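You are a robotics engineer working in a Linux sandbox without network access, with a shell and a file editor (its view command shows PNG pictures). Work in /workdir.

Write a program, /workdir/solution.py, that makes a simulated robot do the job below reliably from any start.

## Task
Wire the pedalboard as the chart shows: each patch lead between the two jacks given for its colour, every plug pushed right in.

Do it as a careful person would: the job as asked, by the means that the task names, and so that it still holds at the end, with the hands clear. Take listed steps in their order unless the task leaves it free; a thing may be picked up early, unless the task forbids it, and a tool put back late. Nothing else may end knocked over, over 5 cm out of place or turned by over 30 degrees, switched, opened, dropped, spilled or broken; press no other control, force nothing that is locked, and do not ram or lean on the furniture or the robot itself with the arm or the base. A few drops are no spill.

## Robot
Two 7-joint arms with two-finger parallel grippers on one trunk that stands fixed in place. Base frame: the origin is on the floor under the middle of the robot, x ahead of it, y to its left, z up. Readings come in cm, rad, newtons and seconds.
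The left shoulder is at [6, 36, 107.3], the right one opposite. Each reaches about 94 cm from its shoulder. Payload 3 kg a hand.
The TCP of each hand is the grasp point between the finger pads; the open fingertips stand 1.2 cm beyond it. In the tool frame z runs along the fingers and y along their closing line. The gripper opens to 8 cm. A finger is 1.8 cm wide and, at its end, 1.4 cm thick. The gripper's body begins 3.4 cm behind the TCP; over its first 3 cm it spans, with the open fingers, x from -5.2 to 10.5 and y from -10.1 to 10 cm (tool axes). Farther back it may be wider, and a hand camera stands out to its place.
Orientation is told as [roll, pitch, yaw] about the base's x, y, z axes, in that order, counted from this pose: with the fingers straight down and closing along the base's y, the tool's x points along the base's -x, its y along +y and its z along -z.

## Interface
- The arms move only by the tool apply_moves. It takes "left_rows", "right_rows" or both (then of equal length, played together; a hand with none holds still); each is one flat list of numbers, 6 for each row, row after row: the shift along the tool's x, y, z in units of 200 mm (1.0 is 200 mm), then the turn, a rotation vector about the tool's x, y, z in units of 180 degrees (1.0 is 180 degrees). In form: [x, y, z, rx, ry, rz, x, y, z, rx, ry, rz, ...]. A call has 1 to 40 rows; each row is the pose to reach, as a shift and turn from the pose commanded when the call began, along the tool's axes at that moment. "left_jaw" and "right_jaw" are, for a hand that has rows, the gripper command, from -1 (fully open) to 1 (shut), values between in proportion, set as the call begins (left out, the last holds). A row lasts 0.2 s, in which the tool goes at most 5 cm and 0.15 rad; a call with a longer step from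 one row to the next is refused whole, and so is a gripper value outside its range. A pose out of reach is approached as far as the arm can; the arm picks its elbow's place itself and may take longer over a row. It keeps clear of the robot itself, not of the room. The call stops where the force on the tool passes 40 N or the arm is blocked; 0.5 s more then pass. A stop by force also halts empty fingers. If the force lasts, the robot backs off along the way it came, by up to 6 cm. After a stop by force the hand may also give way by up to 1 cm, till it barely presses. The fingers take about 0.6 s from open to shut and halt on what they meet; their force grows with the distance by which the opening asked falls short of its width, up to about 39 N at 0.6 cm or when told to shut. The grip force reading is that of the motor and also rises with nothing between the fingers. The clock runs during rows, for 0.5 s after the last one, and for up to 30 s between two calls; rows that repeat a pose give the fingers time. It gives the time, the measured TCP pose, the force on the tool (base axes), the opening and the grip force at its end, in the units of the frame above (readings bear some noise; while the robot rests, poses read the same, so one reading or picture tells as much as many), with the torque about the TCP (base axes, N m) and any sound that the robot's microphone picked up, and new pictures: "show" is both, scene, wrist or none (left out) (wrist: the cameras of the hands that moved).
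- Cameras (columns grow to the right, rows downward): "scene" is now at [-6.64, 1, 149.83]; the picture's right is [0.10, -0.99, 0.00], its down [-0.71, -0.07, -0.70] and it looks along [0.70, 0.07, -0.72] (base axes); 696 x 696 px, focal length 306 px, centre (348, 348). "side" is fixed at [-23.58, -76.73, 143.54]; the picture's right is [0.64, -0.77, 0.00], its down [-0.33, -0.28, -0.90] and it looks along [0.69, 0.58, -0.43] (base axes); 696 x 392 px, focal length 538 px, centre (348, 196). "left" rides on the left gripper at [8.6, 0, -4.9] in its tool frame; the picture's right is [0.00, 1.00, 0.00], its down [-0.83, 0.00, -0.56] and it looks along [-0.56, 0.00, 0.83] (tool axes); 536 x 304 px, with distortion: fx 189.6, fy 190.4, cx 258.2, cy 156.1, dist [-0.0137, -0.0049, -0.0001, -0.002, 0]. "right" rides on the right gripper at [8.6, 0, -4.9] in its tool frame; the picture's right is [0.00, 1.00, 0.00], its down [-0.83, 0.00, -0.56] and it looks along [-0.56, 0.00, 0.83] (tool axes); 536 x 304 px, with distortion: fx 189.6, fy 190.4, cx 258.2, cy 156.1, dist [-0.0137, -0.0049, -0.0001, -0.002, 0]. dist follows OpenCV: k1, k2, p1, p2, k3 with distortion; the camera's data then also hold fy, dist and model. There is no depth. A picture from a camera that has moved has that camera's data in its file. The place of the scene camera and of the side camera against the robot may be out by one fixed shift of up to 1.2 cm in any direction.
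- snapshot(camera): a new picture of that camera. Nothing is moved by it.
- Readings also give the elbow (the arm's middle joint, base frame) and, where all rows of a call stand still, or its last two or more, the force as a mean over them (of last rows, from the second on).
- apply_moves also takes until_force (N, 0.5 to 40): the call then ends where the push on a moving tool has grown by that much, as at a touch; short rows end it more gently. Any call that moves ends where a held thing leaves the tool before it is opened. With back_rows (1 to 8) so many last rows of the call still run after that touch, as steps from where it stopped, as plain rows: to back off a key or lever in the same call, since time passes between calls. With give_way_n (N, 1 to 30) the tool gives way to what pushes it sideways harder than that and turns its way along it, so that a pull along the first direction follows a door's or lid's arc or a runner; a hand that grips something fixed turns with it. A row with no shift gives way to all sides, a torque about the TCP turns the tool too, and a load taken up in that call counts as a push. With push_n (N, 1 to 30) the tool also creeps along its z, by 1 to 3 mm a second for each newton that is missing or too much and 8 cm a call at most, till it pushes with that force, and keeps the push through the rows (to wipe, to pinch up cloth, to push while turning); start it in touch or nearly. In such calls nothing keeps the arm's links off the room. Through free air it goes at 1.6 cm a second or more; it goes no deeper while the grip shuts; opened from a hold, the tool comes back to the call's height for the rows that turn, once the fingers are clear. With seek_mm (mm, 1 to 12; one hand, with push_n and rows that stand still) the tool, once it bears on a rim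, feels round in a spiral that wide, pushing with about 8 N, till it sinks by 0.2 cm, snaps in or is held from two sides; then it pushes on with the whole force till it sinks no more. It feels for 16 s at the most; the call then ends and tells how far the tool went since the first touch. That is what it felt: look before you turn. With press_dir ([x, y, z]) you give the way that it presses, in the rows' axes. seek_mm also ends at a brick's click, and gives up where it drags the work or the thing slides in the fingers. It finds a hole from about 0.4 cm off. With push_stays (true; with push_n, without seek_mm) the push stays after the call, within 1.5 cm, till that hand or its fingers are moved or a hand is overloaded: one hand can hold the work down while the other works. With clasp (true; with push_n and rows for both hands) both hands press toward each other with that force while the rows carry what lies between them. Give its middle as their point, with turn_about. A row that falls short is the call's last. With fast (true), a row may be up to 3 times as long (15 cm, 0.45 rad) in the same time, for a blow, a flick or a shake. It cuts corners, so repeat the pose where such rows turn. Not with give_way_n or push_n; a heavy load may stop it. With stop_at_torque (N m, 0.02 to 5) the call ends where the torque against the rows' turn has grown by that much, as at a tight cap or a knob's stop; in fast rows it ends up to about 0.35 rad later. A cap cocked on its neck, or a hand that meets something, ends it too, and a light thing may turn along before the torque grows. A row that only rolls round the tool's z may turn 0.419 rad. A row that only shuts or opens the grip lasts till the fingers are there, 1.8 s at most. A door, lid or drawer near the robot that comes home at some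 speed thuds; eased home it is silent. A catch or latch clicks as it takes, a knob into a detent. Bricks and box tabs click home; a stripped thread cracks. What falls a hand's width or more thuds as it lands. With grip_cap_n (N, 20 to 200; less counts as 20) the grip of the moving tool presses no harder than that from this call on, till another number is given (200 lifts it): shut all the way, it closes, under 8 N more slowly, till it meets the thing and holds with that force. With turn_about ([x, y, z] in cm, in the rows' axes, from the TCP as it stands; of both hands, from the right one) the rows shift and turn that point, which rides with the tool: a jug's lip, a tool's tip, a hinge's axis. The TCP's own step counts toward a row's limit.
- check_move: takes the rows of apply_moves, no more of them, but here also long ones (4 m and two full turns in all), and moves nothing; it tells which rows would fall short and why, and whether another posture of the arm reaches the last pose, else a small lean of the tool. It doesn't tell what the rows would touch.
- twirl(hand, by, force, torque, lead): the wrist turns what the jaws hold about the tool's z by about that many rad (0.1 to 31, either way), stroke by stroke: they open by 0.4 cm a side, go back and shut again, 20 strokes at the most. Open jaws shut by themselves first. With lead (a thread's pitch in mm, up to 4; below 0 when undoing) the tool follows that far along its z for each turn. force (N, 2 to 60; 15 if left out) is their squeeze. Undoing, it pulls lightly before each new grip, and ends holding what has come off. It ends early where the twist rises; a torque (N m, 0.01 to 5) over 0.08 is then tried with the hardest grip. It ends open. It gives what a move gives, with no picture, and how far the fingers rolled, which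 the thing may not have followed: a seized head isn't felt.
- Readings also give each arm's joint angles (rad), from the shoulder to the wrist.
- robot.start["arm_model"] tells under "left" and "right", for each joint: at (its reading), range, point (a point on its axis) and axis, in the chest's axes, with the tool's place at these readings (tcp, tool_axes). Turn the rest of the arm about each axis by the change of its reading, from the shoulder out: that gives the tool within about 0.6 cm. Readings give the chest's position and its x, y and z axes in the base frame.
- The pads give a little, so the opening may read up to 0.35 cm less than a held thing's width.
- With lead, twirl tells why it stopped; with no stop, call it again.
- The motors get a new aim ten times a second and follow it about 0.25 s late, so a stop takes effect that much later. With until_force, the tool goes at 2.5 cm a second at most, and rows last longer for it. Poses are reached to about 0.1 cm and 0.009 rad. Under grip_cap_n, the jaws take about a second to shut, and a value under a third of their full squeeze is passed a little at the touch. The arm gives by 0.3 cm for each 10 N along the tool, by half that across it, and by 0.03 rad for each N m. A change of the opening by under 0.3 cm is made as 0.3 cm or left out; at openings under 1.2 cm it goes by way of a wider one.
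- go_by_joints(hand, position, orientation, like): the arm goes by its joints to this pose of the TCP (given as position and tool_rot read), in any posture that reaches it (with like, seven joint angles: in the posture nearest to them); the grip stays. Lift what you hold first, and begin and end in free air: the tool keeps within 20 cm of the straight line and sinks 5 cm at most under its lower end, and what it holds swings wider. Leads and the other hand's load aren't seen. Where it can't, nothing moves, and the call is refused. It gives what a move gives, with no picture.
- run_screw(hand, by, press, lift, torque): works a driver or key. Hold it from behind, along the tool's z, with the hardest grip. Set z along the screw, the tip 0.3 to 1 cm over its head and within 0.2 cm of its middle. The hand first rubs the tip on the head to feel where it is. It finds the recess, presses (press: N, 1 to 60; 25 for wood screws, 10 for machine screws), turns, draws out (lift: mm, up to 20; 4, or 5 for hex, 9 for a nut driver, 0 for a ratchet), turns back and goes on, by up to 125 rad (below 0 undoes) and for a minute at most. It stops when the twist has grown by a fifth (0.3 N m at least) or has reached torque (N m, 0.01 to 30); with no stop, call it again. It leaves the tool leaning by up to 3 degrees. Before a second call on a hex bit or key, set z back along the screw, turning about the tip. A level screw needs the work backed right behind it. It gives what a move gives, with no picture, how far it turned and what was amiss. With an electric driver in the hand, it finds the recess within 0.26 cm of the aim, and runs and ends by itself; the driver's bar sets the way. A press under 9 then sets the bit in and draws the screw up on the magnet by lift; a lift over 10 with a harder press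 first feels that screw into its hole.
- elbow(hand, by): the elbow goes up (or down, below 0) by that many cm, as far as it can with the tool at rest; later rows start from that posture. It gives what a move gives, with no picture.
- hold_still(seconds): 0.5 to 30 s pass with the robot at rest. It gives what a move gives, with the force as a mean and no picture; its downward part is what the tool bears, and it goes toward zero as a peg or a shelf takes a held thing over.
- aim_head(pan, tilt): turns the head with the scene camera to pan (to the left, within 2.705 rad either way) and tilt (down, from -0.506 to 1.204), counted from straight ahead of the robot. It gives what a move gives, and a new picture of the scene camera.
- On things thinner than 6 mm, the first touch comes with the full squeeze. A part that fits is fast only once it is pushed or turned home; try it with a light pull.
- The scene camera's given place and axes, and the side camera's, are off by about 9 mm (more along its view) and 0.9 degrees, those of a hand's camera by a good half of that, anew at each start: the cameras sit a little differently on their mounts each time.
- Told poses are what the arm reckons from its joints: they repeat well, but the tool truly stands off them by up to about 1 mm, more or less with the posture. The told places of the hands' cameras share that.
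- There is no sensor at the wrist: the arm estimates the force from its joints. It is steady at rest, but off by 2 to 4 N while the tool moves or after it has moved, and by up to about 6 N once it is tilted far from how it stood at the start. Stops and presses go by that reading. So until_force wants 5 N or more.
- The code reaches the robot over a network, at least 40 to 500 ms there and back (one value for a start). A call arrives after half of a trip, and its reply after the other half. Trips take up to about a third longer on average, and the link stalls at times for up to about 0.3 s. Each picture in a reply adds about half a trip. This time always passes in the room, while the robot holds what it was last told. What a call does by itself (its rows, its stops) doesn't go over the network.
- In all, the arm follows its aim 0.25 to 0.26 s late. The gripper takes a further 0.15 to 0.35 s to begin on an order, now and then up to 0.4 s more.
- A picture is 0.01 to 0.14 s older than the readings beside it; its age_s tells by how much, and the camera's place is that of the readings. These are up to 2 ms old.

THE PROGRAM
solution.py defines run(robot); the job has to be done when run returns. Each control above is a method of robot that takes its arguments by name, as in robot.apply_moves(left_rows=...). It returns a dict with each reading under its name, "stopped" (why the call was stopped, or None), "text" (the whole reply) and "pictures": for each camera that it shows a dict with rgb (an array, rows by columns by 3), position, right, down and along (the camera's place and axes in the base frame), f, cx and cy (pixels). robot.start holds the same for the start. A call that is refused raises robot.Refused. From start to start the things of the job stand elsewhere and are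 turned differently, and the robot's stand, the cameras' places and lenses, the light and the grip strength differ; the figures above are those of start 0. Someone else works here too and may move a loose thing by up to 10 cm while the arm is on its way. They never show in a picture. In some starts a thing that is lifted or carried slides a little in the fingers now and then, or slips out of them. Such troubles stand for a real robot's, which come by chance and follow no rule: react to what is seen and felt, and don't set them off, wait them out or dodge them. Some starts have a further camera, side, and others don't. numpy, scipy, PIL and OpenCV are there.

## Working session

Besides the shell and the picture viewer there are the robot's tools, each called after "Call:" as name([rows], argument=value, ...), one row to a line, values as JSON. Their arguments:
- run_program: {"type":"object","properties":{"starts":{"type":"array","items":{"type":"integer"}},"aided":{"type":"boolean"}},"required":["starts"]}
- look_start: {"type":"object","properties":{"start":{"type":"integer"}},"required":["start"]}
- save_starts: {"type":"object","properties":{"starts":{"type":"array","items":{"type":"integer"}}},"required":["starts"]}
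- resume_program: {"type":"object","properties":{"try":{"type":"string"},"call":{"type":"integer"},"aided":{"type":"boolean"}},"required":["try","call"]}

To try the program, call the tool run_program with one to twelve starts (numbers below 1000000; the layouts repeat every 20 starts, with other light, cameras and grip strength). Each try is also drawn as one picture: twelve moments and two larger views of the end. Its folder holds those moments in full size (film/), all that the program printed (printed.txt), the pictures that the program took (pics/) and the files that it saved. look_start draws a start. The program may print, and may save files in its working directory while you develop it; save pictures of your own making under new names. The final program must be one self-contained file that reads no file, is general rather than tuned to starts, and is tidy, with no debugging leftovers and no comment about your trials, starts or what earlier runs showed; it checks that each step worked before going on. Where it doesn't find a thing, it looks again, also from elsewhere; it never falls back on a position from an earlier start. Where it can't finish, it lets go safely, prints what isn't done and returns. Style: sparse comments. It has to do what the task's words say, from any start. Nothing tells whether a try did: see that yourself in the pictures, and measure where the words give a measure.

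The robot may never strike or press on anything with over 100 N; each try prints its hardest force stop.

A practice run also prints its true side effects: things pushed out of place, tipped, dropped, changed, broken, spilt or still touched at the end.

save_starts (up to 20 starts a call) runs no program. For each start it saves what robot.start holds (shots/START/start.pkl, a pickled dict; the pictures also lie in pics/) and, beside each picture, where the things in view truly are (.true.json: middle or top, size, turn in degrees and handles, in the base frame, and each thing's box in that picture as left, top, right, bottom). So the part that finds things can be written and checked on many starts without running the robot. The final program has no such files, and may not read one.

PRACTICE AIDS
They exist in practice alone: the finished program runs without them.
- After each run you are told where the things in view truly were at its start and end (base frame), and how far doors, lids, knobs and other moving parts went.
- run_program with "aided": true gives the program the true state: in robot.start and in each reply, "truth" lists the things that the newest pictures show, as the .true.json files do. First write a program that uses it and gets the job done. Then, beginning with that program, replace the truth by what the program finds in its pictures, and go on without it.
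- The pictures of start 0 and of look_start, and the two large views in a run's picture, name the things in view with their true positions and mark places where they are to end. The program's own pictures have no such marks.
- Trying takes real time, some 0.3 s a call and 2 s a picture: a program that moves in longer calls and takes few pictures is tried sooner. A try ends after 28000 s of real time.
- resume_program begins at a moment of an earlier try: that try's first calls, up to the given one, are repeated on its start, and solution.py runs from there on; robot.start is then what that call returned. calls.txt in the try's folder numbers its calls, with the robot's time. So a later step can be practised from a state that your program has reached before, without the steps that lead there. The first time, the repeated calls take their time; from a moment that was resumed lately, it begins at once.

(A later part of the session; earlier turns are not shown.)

View /workdir/v/a.png

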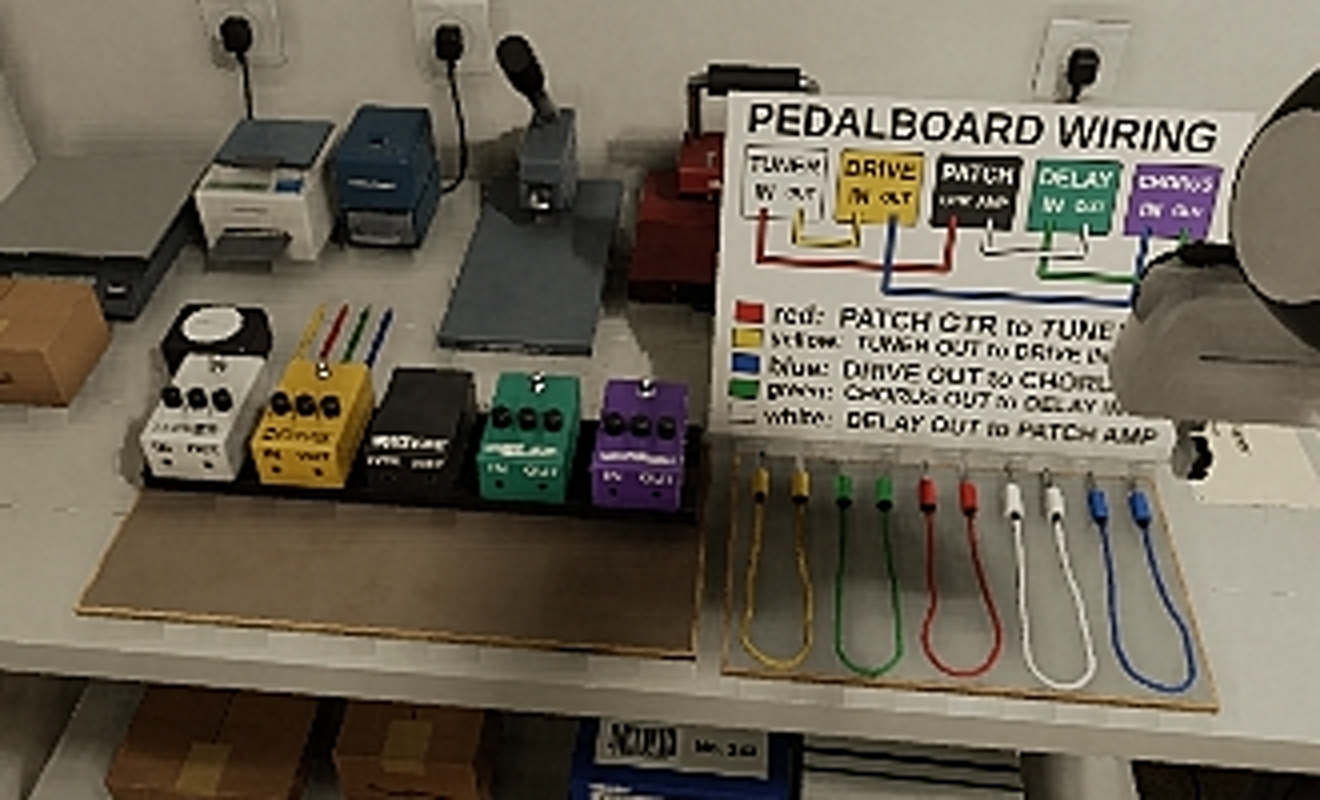

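View /workdir/v/b.png

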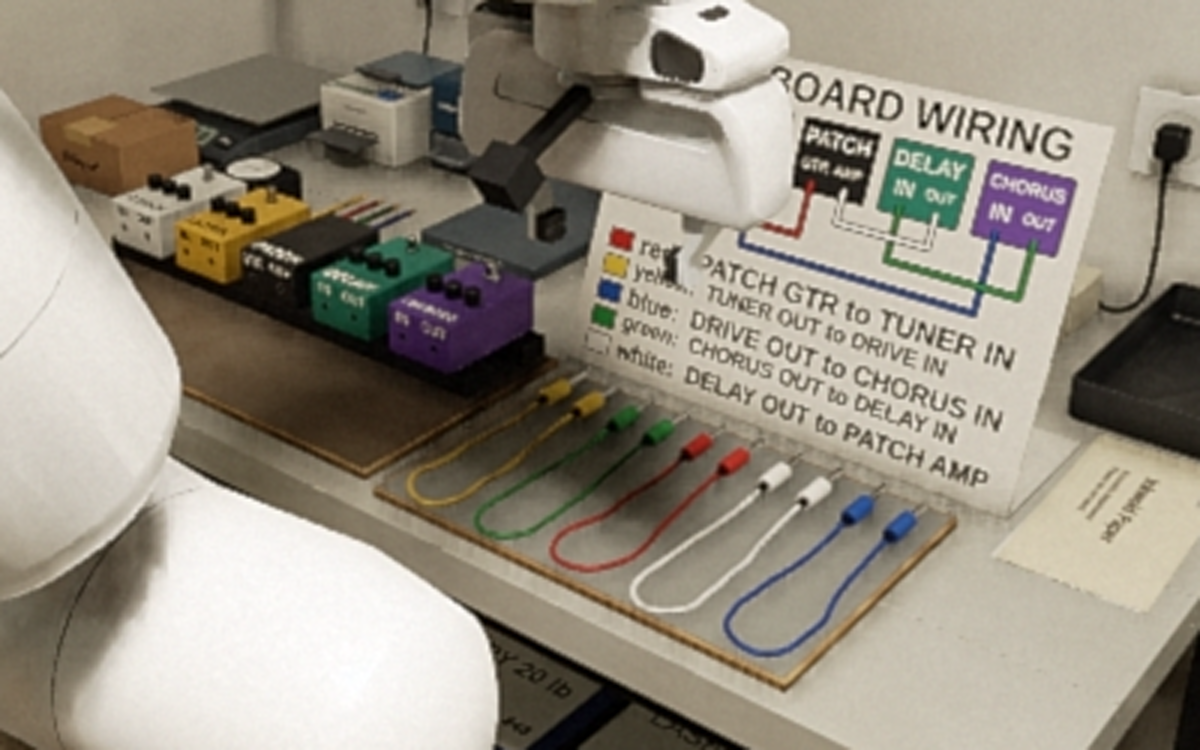

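View /workdir/v/all0.png

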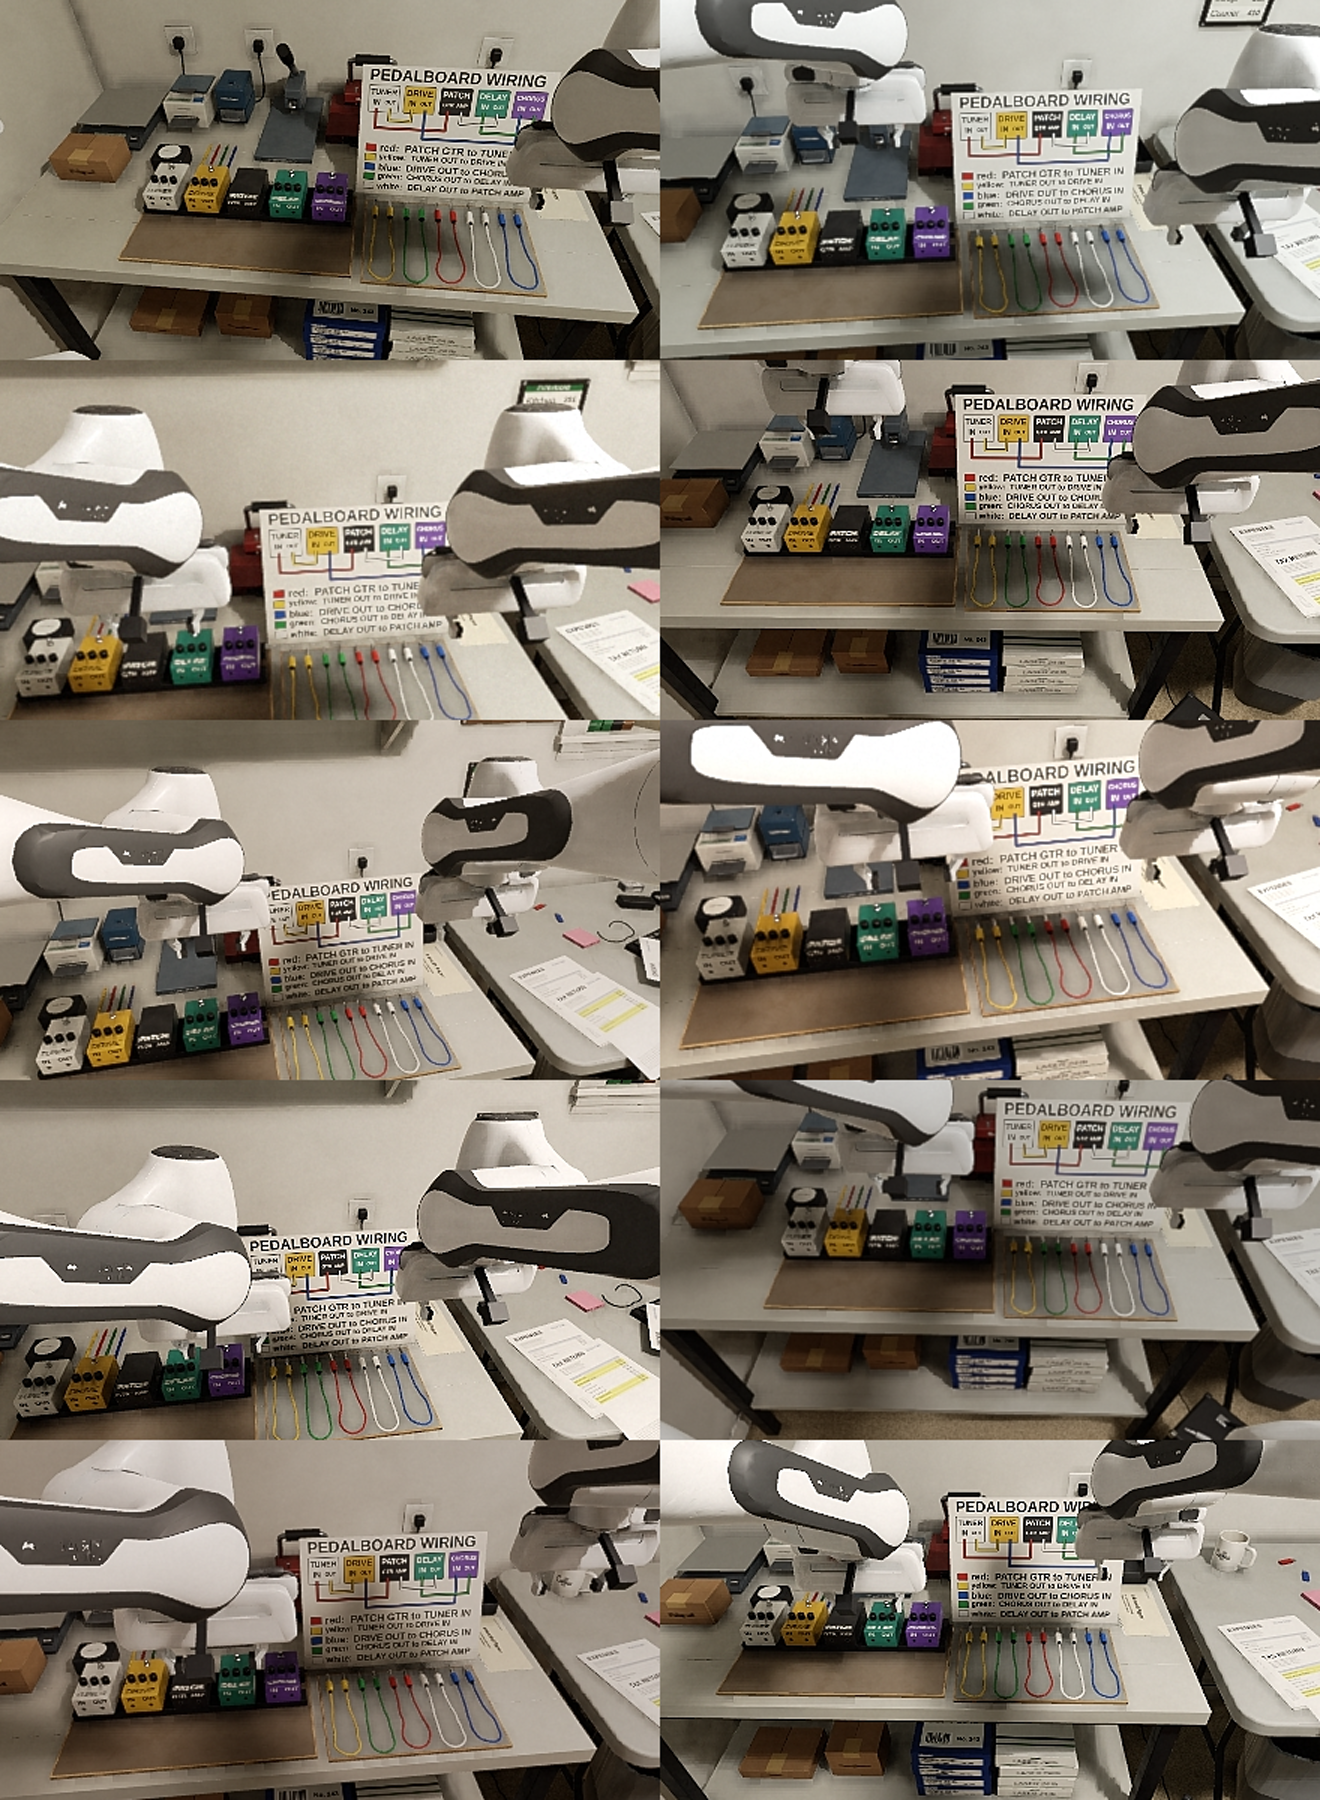

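View /workdir/v/all1.png

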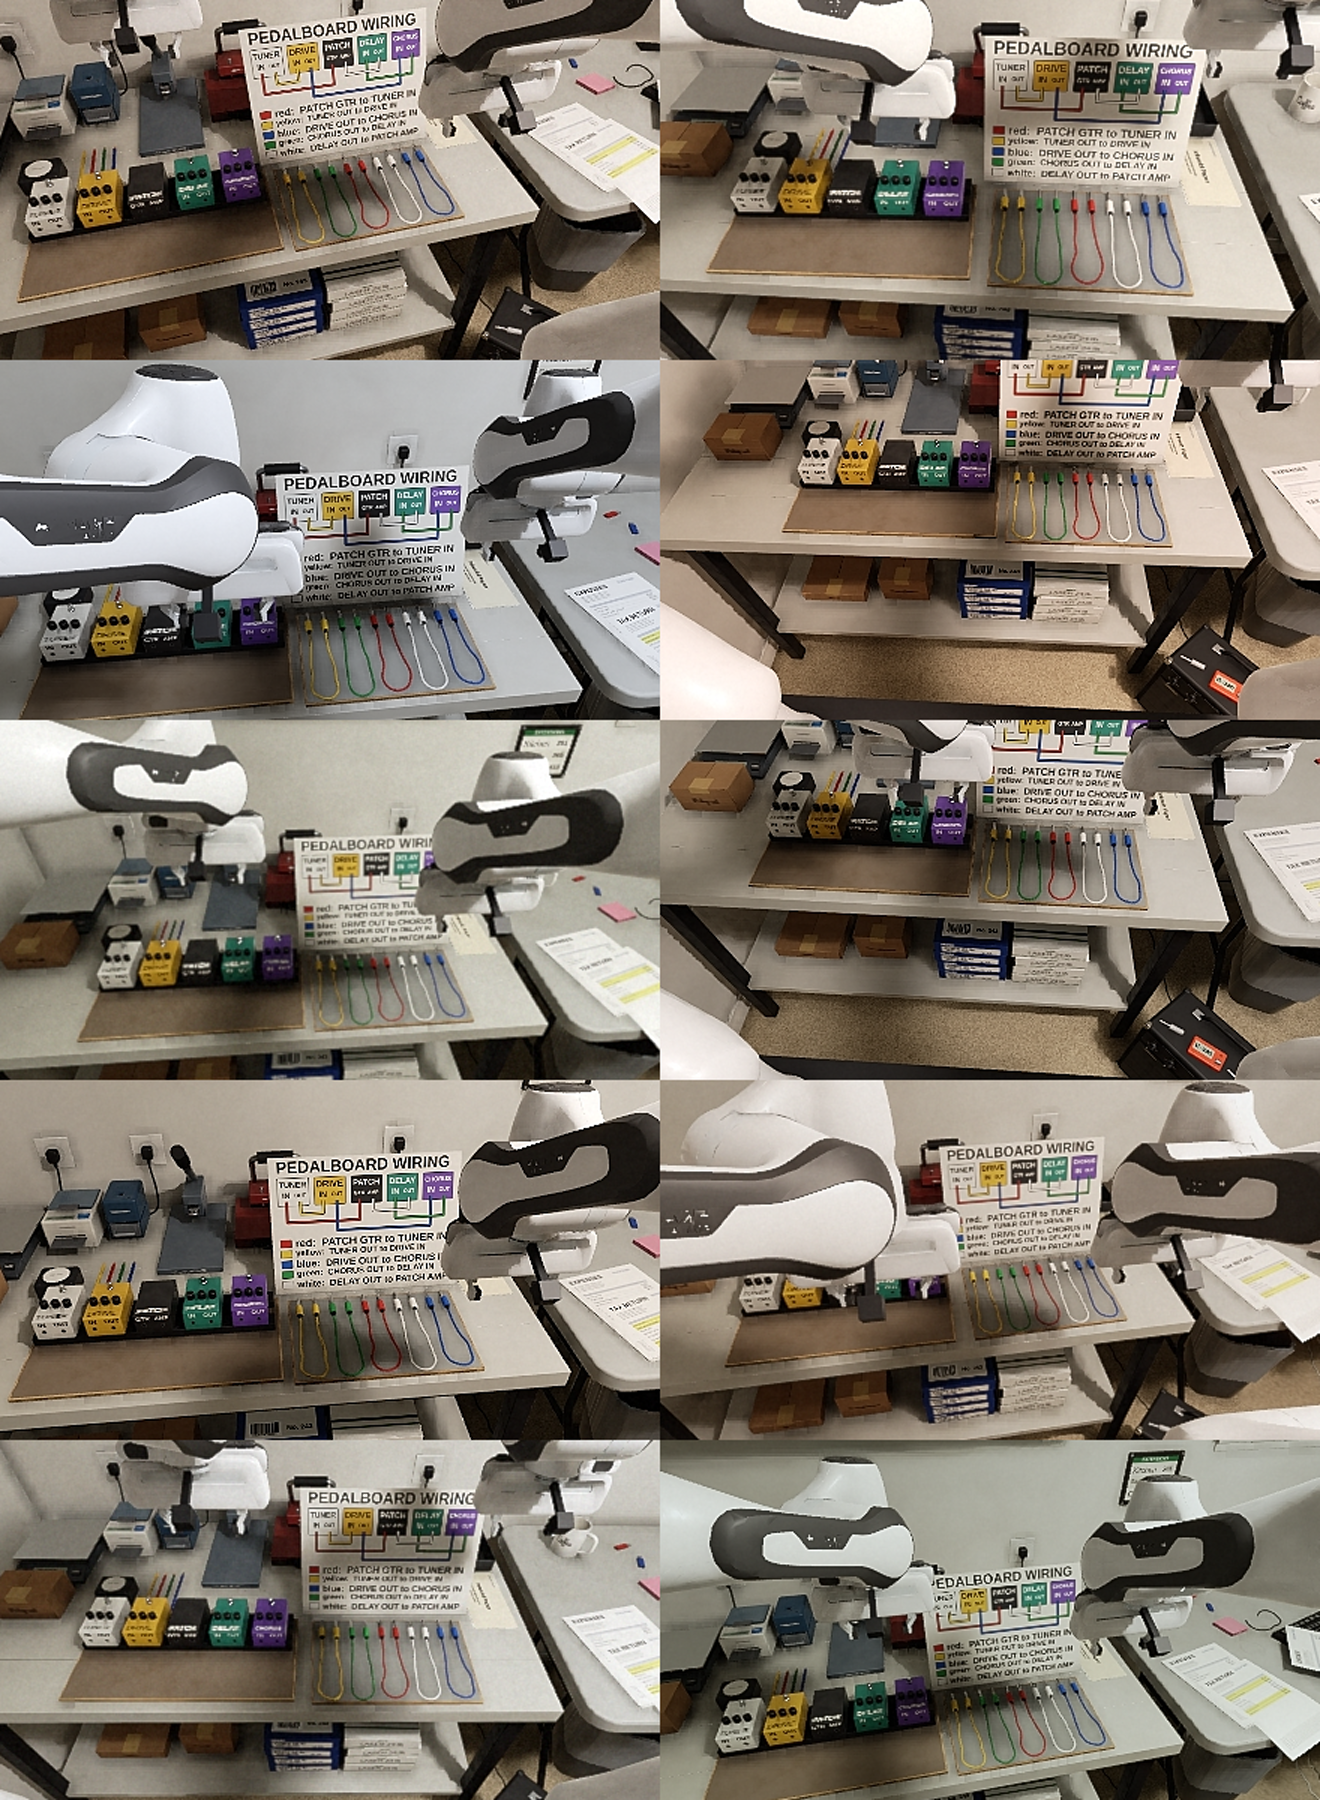

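```bash
cd /workdir; python3 -c "
import cv2, numpy as np, pickle, json,glob
for i in range(20):
    s=pickle.load(open(f'shots/{i}/start.pkl','rb'))
    seen={}
    for f in glob.glob(f'shots/{i}/pics/*.true.json'):
        for x in json.load(open(f))['things']:
            x.pop('box',None)
            seen[json.dumps(x)]=x
    print('---',i, s['chest position'], s['pictures']['scene']['f'], s['pictures']['left']['f'],s['pictures']['left']['cx'],s['pictures']['left']['cy'],s['pictures']['left']['dist'])
    for x in seen.values():
        if 'plug' not in x['name'] and 'patch' not in x['name']: print(x)
    p=sorted([x for x in seen.values() if 'plug' in x['name']],key=lambda x:-x['centre'][1])
    print(' '.join(f\"{x['name'][0]}{x['centre']}{x['yaw']:.0f}\" for x in (p[0],p[1],p[4],p[-1])), ''.join(x['name'][0] for x in p))
"
```

```text
--- 0 [-0.01, 0.0, 107.31] 306.2 189.6 258.2 156.1 [-0.0137 -0.0049 -0.0001 -0.002   0.    ]
{'name': 'lead board', 'centre': [65.3, -17.5, 75.4], 'size': [37.0, 25.0, 0.9], 'yaw': -90.0, 'tilt': 0, 'foot_top_z': [75.0, 75.9]}
y[73.7, -1.4, 76.6]-90 y[73.7, -4.9, 76.6]-90 r[73.7, -15.8, 76.6]-90 b[73.7, -33.7, 76.6]-90 yyggrrwwbb
--- 1 [-0.01, 0.01, 107.31] 317.3 189.6 258.2 156.1 [-0.0137 -0.0049 -0.0001 -0.002   0.    ]
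{'name': 'pedalboard', 'centre': [72.8, 23.0, 80.1], 'size': [48.0, 11.6, 8.5], 'yaw': -90.0, 'tilt': 0, 'foot_top_z': [75.9, 84.4]}
y[73.7, -6.4, 76.6]-90 y[73.7, -9.8, 76.6]-90 r[73.7, -20.8, 76.6]-90 b[73.7, -38.6, 76.6]-90 yyggrrwwbb
--- 2 [-0.0, 0.01, 107.31] 349.3 189.6 258.2 156.1 [-0.0137 -0.0049 -0.0001 -0.002   0.    ]
{'name': 'wiring board', 'centre': [71.5, 28.0, 75.4], 'size': [50.0, 25.0, 0.9], 'yaw': -90.0, 'tilt': 0, 'foot_top_z': [75.0, 75.9]}
y[78.7, -1.4, 76.6]-90 y[78.7, -4.8, 76.6]-90 r[78.7, -15.8, 76.6]-90 b[78.7, -33.6, 76.6]-90 yyggrrwwbb
--- 3 [-0.0, -0.01, 107.29] 306.7 189.6 258.2 156.1 [-0.0137 -0.0049 -0.0001 -0.002   0.    ]
{'name': 'pedalboard', 'centre': [72.8, 33.0, 80.1], 'size': [48.0, 11.6, 8.5], 'yaw': -90.0, 'tilt': 0, 'foot_top_z': [75.9, 84.4]}
y[73.7, 3.6, 76.6]-90 y[73.7, 0.2, 76.6]-90 r[73.7, -10.8, 76.6]-90 b[73.7, -28.6, 76.6]-90 yyggrrwwbb
--- 4 [-0.01, -0.0, 107.31] 293.2 189.6 258.2 156.1 [-0.0137 -0.0049 -0.0001 -0.002   0.    ]
{'name': 'pedalboard', 'centre': [67.8, 18.0, 80.1], 'size': [48.0, 11.6, 8.5], 'yaw': -90.0, 'tilt': 0, 'foot_top_z': [75.9, 84.4]}
y[68.7, -11.4, 76.6]-90 y[68.7, -14.8, 76.6]-90 r[68.7, -25.8, 76.6]-90 b[68.7, -43.6, 76.6]-90 yyggrrwwbb
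--- 5 [-0.0, 0.0, 107.31] 350.1 189.6 258.2 156.1 [-0.0137 -0.0049 -0.0001 -0.002   0.    ]
{'name': 'lead board', 'centre': [65.3, -27.5, 75.4], 'size': [37.0, 25.0, 0.9], 'yaw': -90.0, 'tilt': 0, 'foot_top_z': [75.0, 75.9]}
y[73.7, -11.4, 76.6]-90 y[73.7, -14.8, 76.6]-90 r[73.7, -25.8, 76.6]-90 b[73.7, -43.6, 76.6]-90 yyggrrwwbb
--- 6 [-0.01, -0.01, 107.3] 277.9 189.6 258.2 156.1 [-0.0137 -0.0049 -0.0001 -0.002   0.    ]
{'name': 'lead board', 'centre': [56.5, -17.4, 75.4], 'size': [37.0, 25.0, 0.9], 'yaw': -90.0, 'tilt': 0, 'foot_top_z': [75.0, 75.9]}
y[65.0, -1.3, 76.6]-90 y[65.0, -4.8, 76.6]-90 r[64.9, -15.7, 76.6]-90 b[64.9, -33.6, 76.6]-90 yyggrrwwbb
--- 7 [0.02, 0.03, 107.29] 285.4 189.6 258.2 156.1 [-0.0137 -0.0049 -0.0001 -0.002   0.    ]
{'name': 'pedalboard', 'centre': [67.8, 23.0, 80.1], 'size': [48.0, 11.6, 8.5], 'yaw': -90.0, 'tilt': 0, 'foot_top_z': [75.9, 84.4]}
y[68.7, -6.4, 76.6]-90 y[68.7, -9.9, 76.6]-90 r[68.7, -20.8, 76.6]-90 b[68.7, -38.7, 76.6]-90 yyggrrwwbb
--- 8 [0.02, -0.0, 107.3] 326.9 189.6 258.2 156.1 [-0.0137 -0.0049 -0.0001 -0.002   0.    ]
{'name': 'lead board', 'centre': [65.3, -27.5, 75.4], 'size': [37.0, 25.0, 0.9], 'yaw': -90.0, 'tilt': 0, 'foot_top_z': [75.0, 75.9]}
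y[73.7, -11.4, 76.6]-90 y[73.7, -14.8, 76.6]-90 r[73.7, -25.8, 76.6]-90 b[73.7, -43.6, 76.6]-90 yyggrrwwbb
--- 9 [-0.0, 0.02, 107.31] 314.6 189.6 258.2 156.1 [-0.0137 -0.0049 -0.0001 -0.002   0.    ]
{'name': 'lead board', 'centre': [75.3, -7.5, 75.4], 'size': [37.0, 25.0, 0.9], 'yaw': -90.0, 'tilt': 0, 'foot_top_z': [75.0, 75.9]}
y[83.8, 8.6, 76.6]-90 y[83.8, 5.1, 76.6]-90 r[83.7, -5.8, 76.6]-90 b[83.7, -23.7, 76.6]-90 yyggrrwwbb
--- 10 [0.0, 0.01, 107.29] 315.7 189.6 258.2 156.1 [-0.0137 -0.0049 -0.0001 -0.002   0.    ]
{'name': 'pedalboard', 'centre': [72.8, 18.0, 80.1], 'size': [48.0, 11.6, 8.5], 'yaw': -90.0, 'tilt': 0, 'foot_top_z': [75.9, 84.4]}
y[73.7, -11.4, 76.6]-90 y[73.7, -14.8, 76.6]-90 r[73.7, -25.8, 76.6]-90 b[73.7, -43.6, 76.6]-90 yyggrrwwbb
--- 11 [-0.02, 0.01, 107.28] 322.4 189.6 258.2 156.1 [-0.0137 -0.0049 -0.0001 -0.002   0.    ]
{'name': 'pedalboard', 'centre': [62.2, 34.8, 80.1], 'size': [48.0, 11.6, 8.5], 'yaw': -89.0, 'tilt': 0, 'foot_top_z': [75.9, 84.4]}
y[63.7, 3.6, 76.6]-90 y[63.7, 0.2, 76.6]-90 r[63.7, -10.8, 76.6]-90 b[63.7, -28.6, 76.6]-90 yyggrrwwbb
--- 12 [0.0, -0.0, 107.3] 334.8 189.6 258.2 156.1 [-0.0137 -0.0049 -0.0001 -0.002   0.    ]
{'name': 'lead board', 'centre': [65.3, -22.5, 75.4], 'size': [37.0, 25.0, 0.9], 'yaw': -90.0, 'tilt': 0, 'foot_top_z': [75.0, 75.9]}
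y[73.7, -6.4, 76.6]-90 y[73.7, -9.9, 76.6]-90 r[73.7, -20.8, 76.6]-90 b[73.7, -38.7, 76.6]-90 yyggrrwwbb
--- 13 [-0.01, 0.0, 107.31] 278.9 189.6 258.2 156.1 [-0.0137 -0.0049 -0.0001 -0.002   0.    ]
{'name': 'pedalboard', 'centre': [72.8, 28.0, 80.1], 'size': [48.0, 11.6, 8.5], 'yaw': -90.0, 'tilt': 0, 'foot_top_z': [75.9, 84.4]}
y[73.7, -1.4, 76.6]-90 y[73.7, -4.8, 76.6]-90 r[73.7, -15.8, 76.6]-90 b[73.7, -33.6, 76.6]-90 yyggrrwwbb
--- 14 [0.02, -0.01, 107.31] 280.2 189.6 258.2 156.1 [-0.0137 -0.0049 -0.0001 -0.002   0.    ]
{'name': 'pedalboard', 'centre': [72.8, 23.0, 80.1], 'size': [48.0, 11.6, 8.5], 'yaw': -90.0, 'tilt': 0, 'foot_top_z': [75.9, 84.4]}
y[73.7, -6.4, 76.6]-90 y[73.7, -9.9, 76.6]-90 r[73.7, -20.8, 76.6]-90 b[73.7, -38.7, 76.6]-90 yyggrrwwbb
--- 15 [-0.01, -0.01, 107.3] 288.6 189.6 258.2 156.1 [-0.0137 -0.0049 -0.0001 -0.002   0.    ]
{'name': 'wiring board', 'centre': [66.5, 33.0, 75.4], 'size': [50.0, 25.0, 0.9], 'yaw': -90.0, 'tilt': 0, 'foot_top_z': [75.0, 75.9]}
y[73.8, 3.6, 76.6]-90 y[73.7, 0.1, 76.6]-90 r[73.7, -10.8, 76.6]-90 b[73.7, -28.7, 76.6]-90 yyggrrwwbb
--- 16 [0.01, 0.01, 107.3] 360.4 189.6 258.2 156.1 [-0.0137 -0.0049 -0.0001 -0.002   0.    ]
{'name': 'red electric guitar', 'centre': [31.0, 77.1, 164.1], 'size': [33.7, 4.8, 95.9], 'yaw': 0.0, 'tilt': 0, 'foot_top_z': [116.2, 212.1]}
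y[83.7, -6.4, 76.6]-90 y[83.7, -9.8, 76.6]-90 r[83.7, -20.8, 76.6]-90 b[83.7, -38.6, 76.6]-90 yyggrrwwbb
--- 17 [-0.0, -0.0, 107.32] 277.5 189.6 258.2 156.1 [-0.0137 -0.0049 -0.0001 -0.002   0.    ]
{'name': 'lead board', 'centre': [65.8, -28.0, 75.4], 'size': [37.0, 25.0, 0.9], 'yaw': -89.0, 'tilt': 0, 'foot_top_z': [75.0, 75.9]}
y[74.0, -11.7, 76.6]-89 y[74.1, -15.2, 76.6]-89 r[74.2, -26.1, 76.6]-89 b[74.5, -44.0, 76.6]-89 yyggrrwwbb
--- 18 [0.0, 0.0, 107.29] 274.4 189.6 258.2 156.1 [-0.0137 -0.0049 -0.0001 -0.002   0.    ]
{'name': 'wiring chart', 'centre': [77.9, -17.5, 89.3], 'size': [42.0, 14.5, 28.7], 'yaw': -90.0, 'tilt': 0, 'foot_top_z': [75.0, 103.7]}
y[63.7, -1.4, 76.6]-90 y[63.7, -4.8, 76.6]-90 r[63.7, -15.8, 76.6]-90 b[63.7, -33.6, 76.6]-90 yyggrrwwbb
--- 19 [0.0, -0.02, 107.29] 274.9 189.6 258.2 156.1 [-0.0137 -0.0049 -0.0001 -0.002   0.    ]
{'name': 'pedalboard', 'centre': [67.8, 18.0, 80.1], 'size': [48.0, 11.6, 8.5], 'yaw': -90.0, 'tilt': 0, 'foot_top_z': [75.9, 84.4]}
y[68.7, -11.4, 76.6]-90 y[68.7, -14.8, 76.6]-90 r[68.7, -25.8, 76.6]-90 b[68.7, -43.6, 76.6]-90 yyggrrwwbb
```

Call:
look_start(start=1)

```text
clock: 0.0
left_position: [62.64, 12.69, 109.91]
left_tool_rot: [0.0, 0.0, -0.002]
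left_wrist_force: [0.0, 0.0, 0.0]
left_moment: [0.0, 0.0, 0.0]
left_grip_width: 8.01
left_gripper_force: 0.1
left_joint angles: [0.311, 0.178, 0.086, 1.768, -0.016, 1.197, 0.4]
left_elbow: [18.79, 31.11, 137.0]
right_position: [42.18, -36.32, 105.18]
right_tool_rot: [0.0, 0.0, 0.0]
right_wrist_force: [0.0, 0.0, 0.0]
right_moment: [0.0, 0.0, 0.0]
right_grip_width: 8.01
right_gripper_force: 0.1
right_joint angles: [-0.017, -0.56, 0.009, 2.669, 0.005, 1.033, -0.012]
right_elbow: [-3.81, -35.8, 138.51]
chest position: [-0.01, 0.01, 107.31]
chest axes: [[1.0, 0.0, 0.0], [0.0, 1.0, 0.0], [0.0, 0.0, 1.0]]
head pan, tilt: [-0.086, 0.714]
pictures: runs/002_start1/pics/000_scene.png, runs/002_start1/pics/000_right.png, runs/002_start1/pics/000_left.png, runs/002_start1/pics/000_side.png
```

View /workdir/runs/002_start1/pics/000_scene.png

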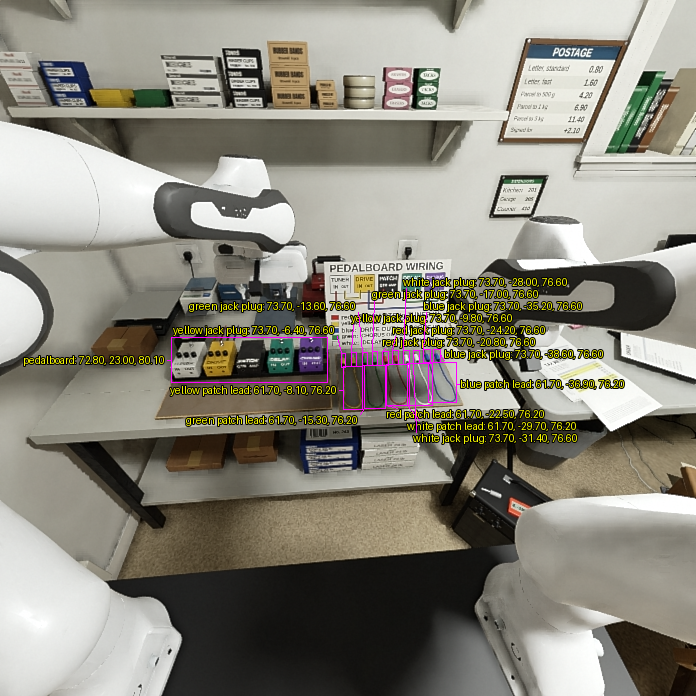

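```bash
cd /workdir; python3 -c "
import cv2, numpy as np, pickle, json
ims=[]
for i in [1,3,7,10,13,14]:
    s=pickle.load(open(f'shots/{i}/start.pkl','rb'))
    ims.append(s['pictures']['left']['rgb'][:,:,::-1])
cv2.imwrite('v/a.png',cv2.resize(np.vstack([np.hstack(ims[j*2:j*2+2]) for j in range(3)]),None,fx=1.5,fy=1.5,interpolation=cv2.INTER_CUBIC))
"
```

```text
(no output)
```

View /workdir/v/a.png

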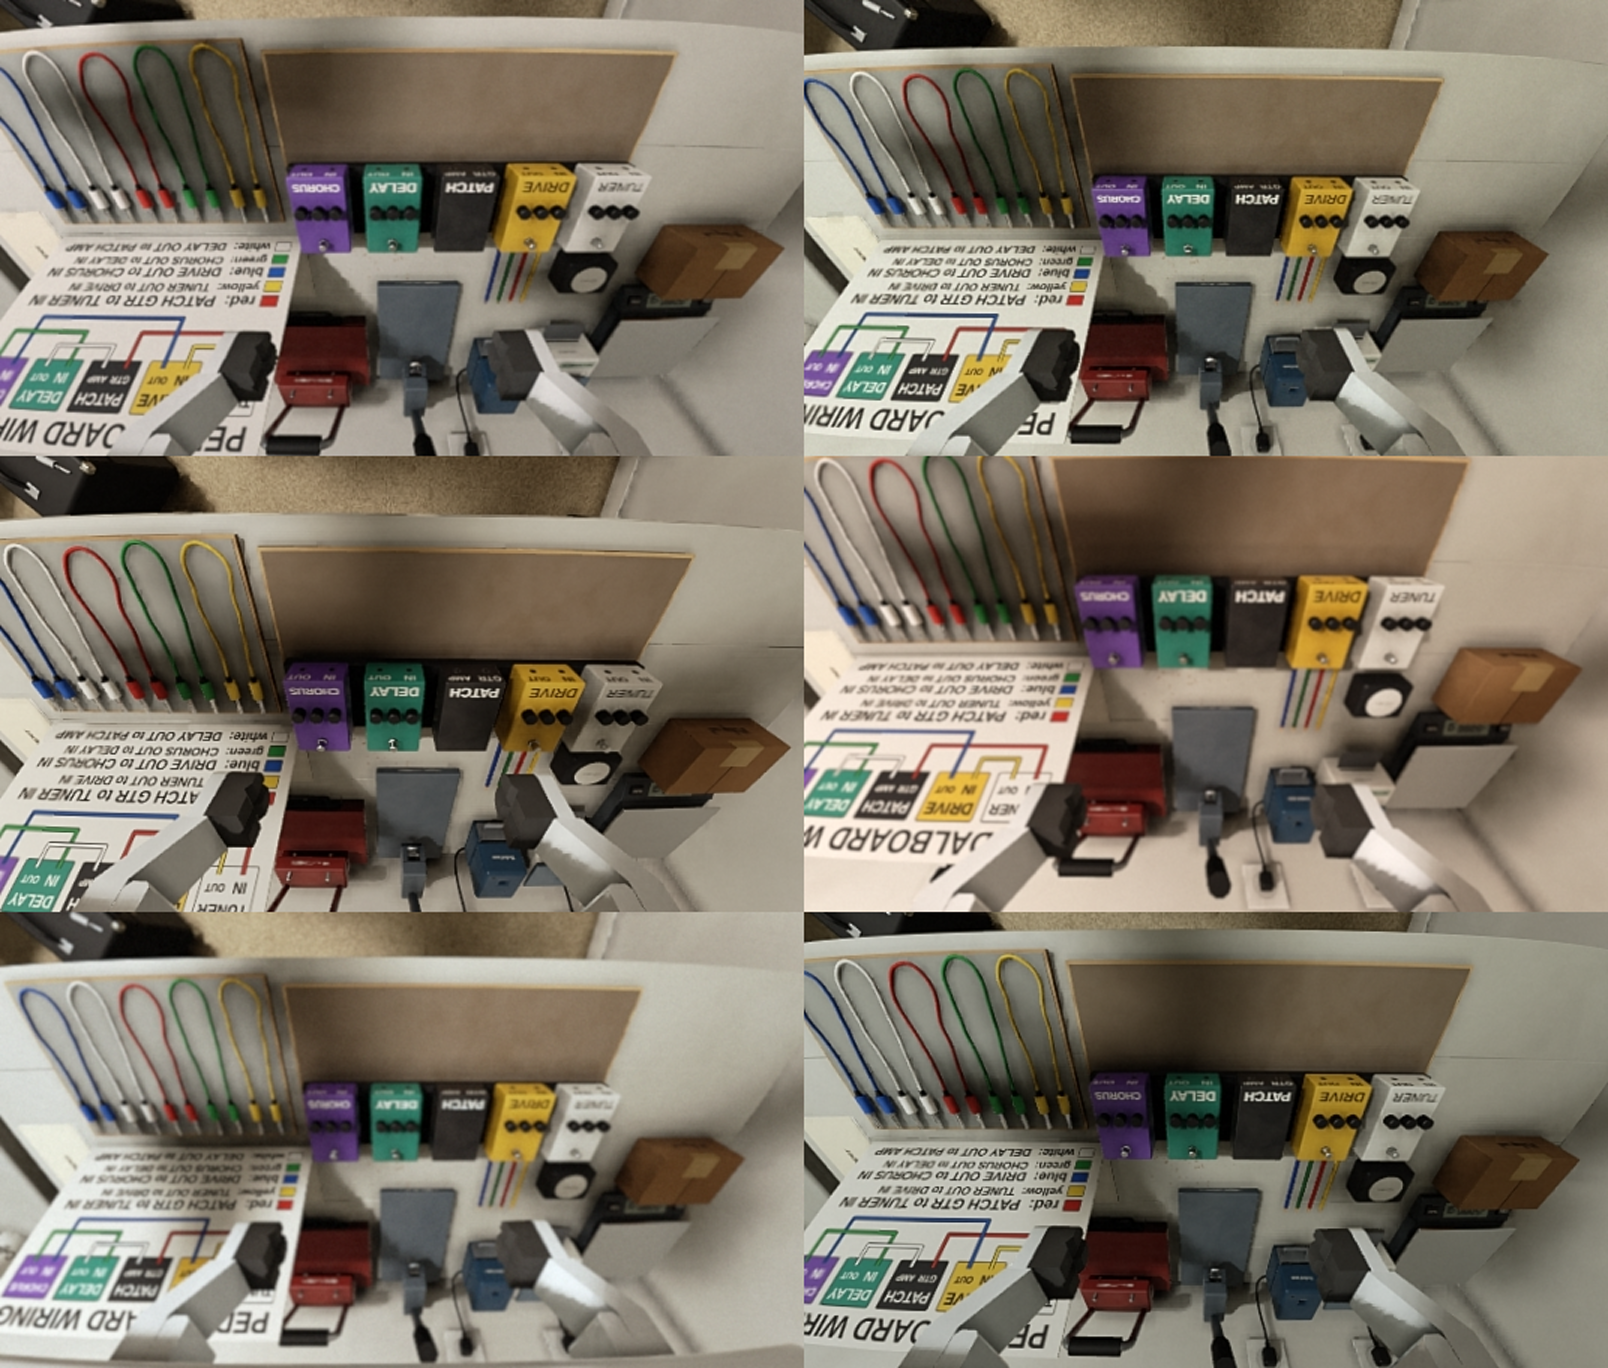

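```bash
mkdir -p /workdir/dev; cd /workdir; cat > dev/kin.py <<'EOF'
import numpy as np, pickle
from scipy.spatial.transform import Rotation as Rot
from scipy.optimize import least_squares
R0=np.diag([-1.,1,-1])
def ori(tilt,yaw=0,roll=0):
    return Rot.from_euler('xyz',[roll,-tilt,yaw],degrees=True).as_matrix()@R0
class Arm:
    def __init__(s,m):
        s.at=np.array(m['at']);s.rng=np.array(m['range']);s.pt=np.array(m['point']);s.ax=np.array(m['axis']);s.tcp=np.array(m['tcp']);s.R=np.array(m['tool_axes']).T
    def fk(s,q):
        R=np.eye(3);t=np.zeros(3)
        for i in range(7):
            r=Rot.from_rotvec(s.ax[i]*(q[i]-s.at[i])).as_matrix()
            t=t+R@(s.pt[i]-r@s.pt[i]);R=R@r
        return R@s.tcp+t+[0,0,107.3],R@s.R
    def ik(s,p,R,q0=None):
        q0=s.at if q0 is None else q0
        def f(q):
            a,b=s.fk(q);return np.r_[a-p,30*Rot.from_matrix(b@R.T).as_rotvec(),0.01*(q-q0)]
        r=least_squares(f,np.clip(q0,s.rng[:,0]+1e-3,s.rng[:,1]-1e-3),bounds=(s.rng[:,0],s.rng[:,1]))
        return r.x,np.linalg.norm(r.fun[:6])
if __name__=='__main__':
    s=pickle.load(open('shots/1/start.pkl','rb'))
    for h in ('left','right'):
        a=Arm(s['arm_model'][h])
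        for tilt in (0,15,20):
            out=[]
            for y in range(-50,65,10):
                best=None;q=a.at
                for x in np.arange(40,100,1.):
                    q2,e=a.ik(np.array([x,y,77.3]),ori(tilt),q)
                    if e<0.05: best=x;q=q2
                    else: break
                out.append((y,best))
            print(h,tilt,out)
EOF
python3 dev/kin.py
```

```text
left 0 [(-50, None), (-40, None), (-30, np.float64(51.0)), (-20, np.float64(63.0)), (-10, np.float64(71.0)), (0, np.float64(77.0)), (10, np.float64(81.0)), (20, np.float64(84.0)), (30, np.float64(85.0)), (40, np.float64(86.0)), (50, np.float64(84.0)), (60, np.float64(82.0))]
left 15 [(-50, None), (-40, None), (-30, np.float64(56.0)), (-20, np.float64(68.0)), (-10, np.float64(76.0)), (0, np.float64(82.0)), (10, np.float64(86.0)), (20, np.float64(89.0)), (30, np.float64(90.0)), (40, np.float64(90.0)), (50, np.float64(89.0)), (60, np.float64(87.0))]
left 20 [(-50, None), (-40, None), (-30, np.float64(57.0)), (-20, np.float64(69.0)), (-10, np.float64(77.0)), (0, np.float64(83.0)), (10, np.float64(87.0)), (20, np.float64(90.0)), (30, np.float64(91.0)), (40, None), (50, np.float64(90.0)), (60, np.float64(88.0))]
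right 0 [(-50, np.float64(84.0)), (-40, np.float64(86.0)), (-30, np.float64(85.0)), (-20, np.float64(84.0)), (-10, np.float64(81.0)), (0, np.float64(77.0)), (10, np.float64(71.0)), (20, np.float64(63.0)), (30, np.float64(51.0)), (40, None), (50, None), (60, None)]
right 15 [(-50, np.float64(89.0)), (-40, np.float64(90.0)), (-30, np.float64(90.0)), (-20, np.float64(89.0)), (-10, np.float64(86.0)), (0, np.float64(82.0)), (10, np.float64(76.0)), (20, np.float64(68.0)), (30, np.float64(56.0)), (40, None), (50, None), (60, None)]
right 20 [(-50, np.float64(90.0)), (-40, None), (-30, np.float64(91.0)), (-20, np.float64(90.0)), (-10, np.float64(87.0)), (0, np.float64(83.0)), (10, np.float64(77.0)), (20, np.float64(69.0)), (30, np.float64(57.0)), (40, None), (50, None), (60, None)]
```

```bash
cd /workdir; cat > dev/lib0.py <<'EOF'
import numpy as np, pickle, cv2, time
from scipy.spatial.transform import Rotation as Rot
R0=np.diag([-1.,1,-1])
def ori(tilt,yaw=0,roll=0):
    return Rot.from_euler('z',yaw,degrees=True).as_matrix()@Rot.from_euler('x',roll,degrees=True).as_matrix()@Rot.from_euler('y',-tilt,degrees=True).as_matrix()@R0
class Bot:
    def __init__(s,robot):
        s.r=robot;s.st=dict(robot.start);s.log=[]
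    def pose(s,h):
        return np.array(s.st[h+'_position']),Rot.from_euler('xyz',s.st[h+'_tool_rot']).as_matrix()@R0
    def take(s,r,tag=None):
        s.st.update(r)
        if r.get('pictures'):
            s.log.append((tag,{k:v for k,v in r.items() if k!='text'}))
        return r
    def rows(s,h,p,R,step=4.,n=None):
        p0,Rc=s.pose(h)
        d=Rc.T@(np.array(p)-p0);w=Rot.from_matrix(Rc.T@R).as_rotvec()
        n=n or max(1,int(np.ceil(max(np.linalg.norm(d)/step,np.linalg.norm(w)/0.13))))
        return [float(v) for k in range(1,n+1) for v in np.r_[d*k/n/20,w*k/n/np.pi]]
    def move(s,h,p,R=None,jaw=None,step=4.,tag=None,hold=0,**kw):
        R=s.pose(h)[1] if R is None else R
        rows=s.rows(h,p,R,step);rows+=rows[-6:]*hold
        kw[h+'_rows']=rows
        if jaw is not None: kw[h+'_jaw']=1-jaw/4
        r=s.take(s.r.apply_moves(**kw),tag)
        print(f"{r['clock']:.1f}",tag,h,np.round(p,2),'->',r[h+'_position'],r[h+'_tool_rot'],'F',r[h+'_wrist_force'],'w',r[h+'_grip_width'],r[h+'_gripper_force'],r['stopped'],{k:v for k,v in r.items() if 'sound' in k})
        return r
    def grip(s,h,w,**kw):
        kw[h+'_rows']=[0.]*6*kw.pop('n',5);kw[h+'_jaw']=1-w/4
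        tag=kw.pop('tag',None)
        r=s.take(s.r.apply_moves(**kw),tag)
        print(f"{r['clock']:.1f}",'grip',h,w,'->',r[h+'_position'],'F',r[h+'_wrist_force'],'w',r[h+'_grip_width'],r[h+'_gripper_force'],r['stopped'])
        return r
    def snap(s,c,tag=None):
        return s.take(s.r.snapshot(camera=c),tag)
    def save(s):
        pickle.dump(s.log,open('log.pkl','wb'))
def plugs(r):
    return [(t['name'].split()[0],t['centre'],t['yaw'],t['tilt']) for t in r.get('truth',[]) if 'plug' in t['name']]
EOF
cat > dev/e1.py <<'EOF'
def run(robot):
    b=Bot(robot)
    try:
        print(robot.start['truth'][:2])
        b.move('right',[45,-40,105],ori(0))
        b.move('left',[58,33,95],ori(15),jaw=3.0,show='wrist',tag='far')
        for y in (52.2,42.6,33,23.4,13.8):
            b.move('left',[60,y,82],ori(15),show='wrist',tag='jack')
        b.move('left',[64,33,80],ori(15),show='wrist',tag='jack')
        r=b.snap('side');print(r['text'])
        b.move('left',[58,33,90],ori(15))
        b.move('left',[70,3.6,88],ori(15),show='wrist',tag='plug')
        b.move('left',[72.6,3.6,80],ori(15),show='wrist',tag='plug')
        b.move('left',[72.6,3.6,77.4],ori(15),show='wrist',tag='plug',step=1)
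        b.snap('side')
        b.grip('left',0,show='wrist')
        r=b.move('left',[72.6,3.6,85],ori(15),show='both',tag='lift',step=2);print(plugs(r))
        r=b.move('left',[62,28,85],ori(15),show='both',tag='carry',step=2);print(plugs(r))
        b.snap('side')
        r=b.move('left',[60,50,82],ori(15),show='both',tag='carry',step=2);print(plugs(r))
        b.snap('side')
        print(r['text'])
    finally:
        b.save()
EOF
cat dev/lib0.py dev/e1.py > solution.py
```

```text
(no output)
```

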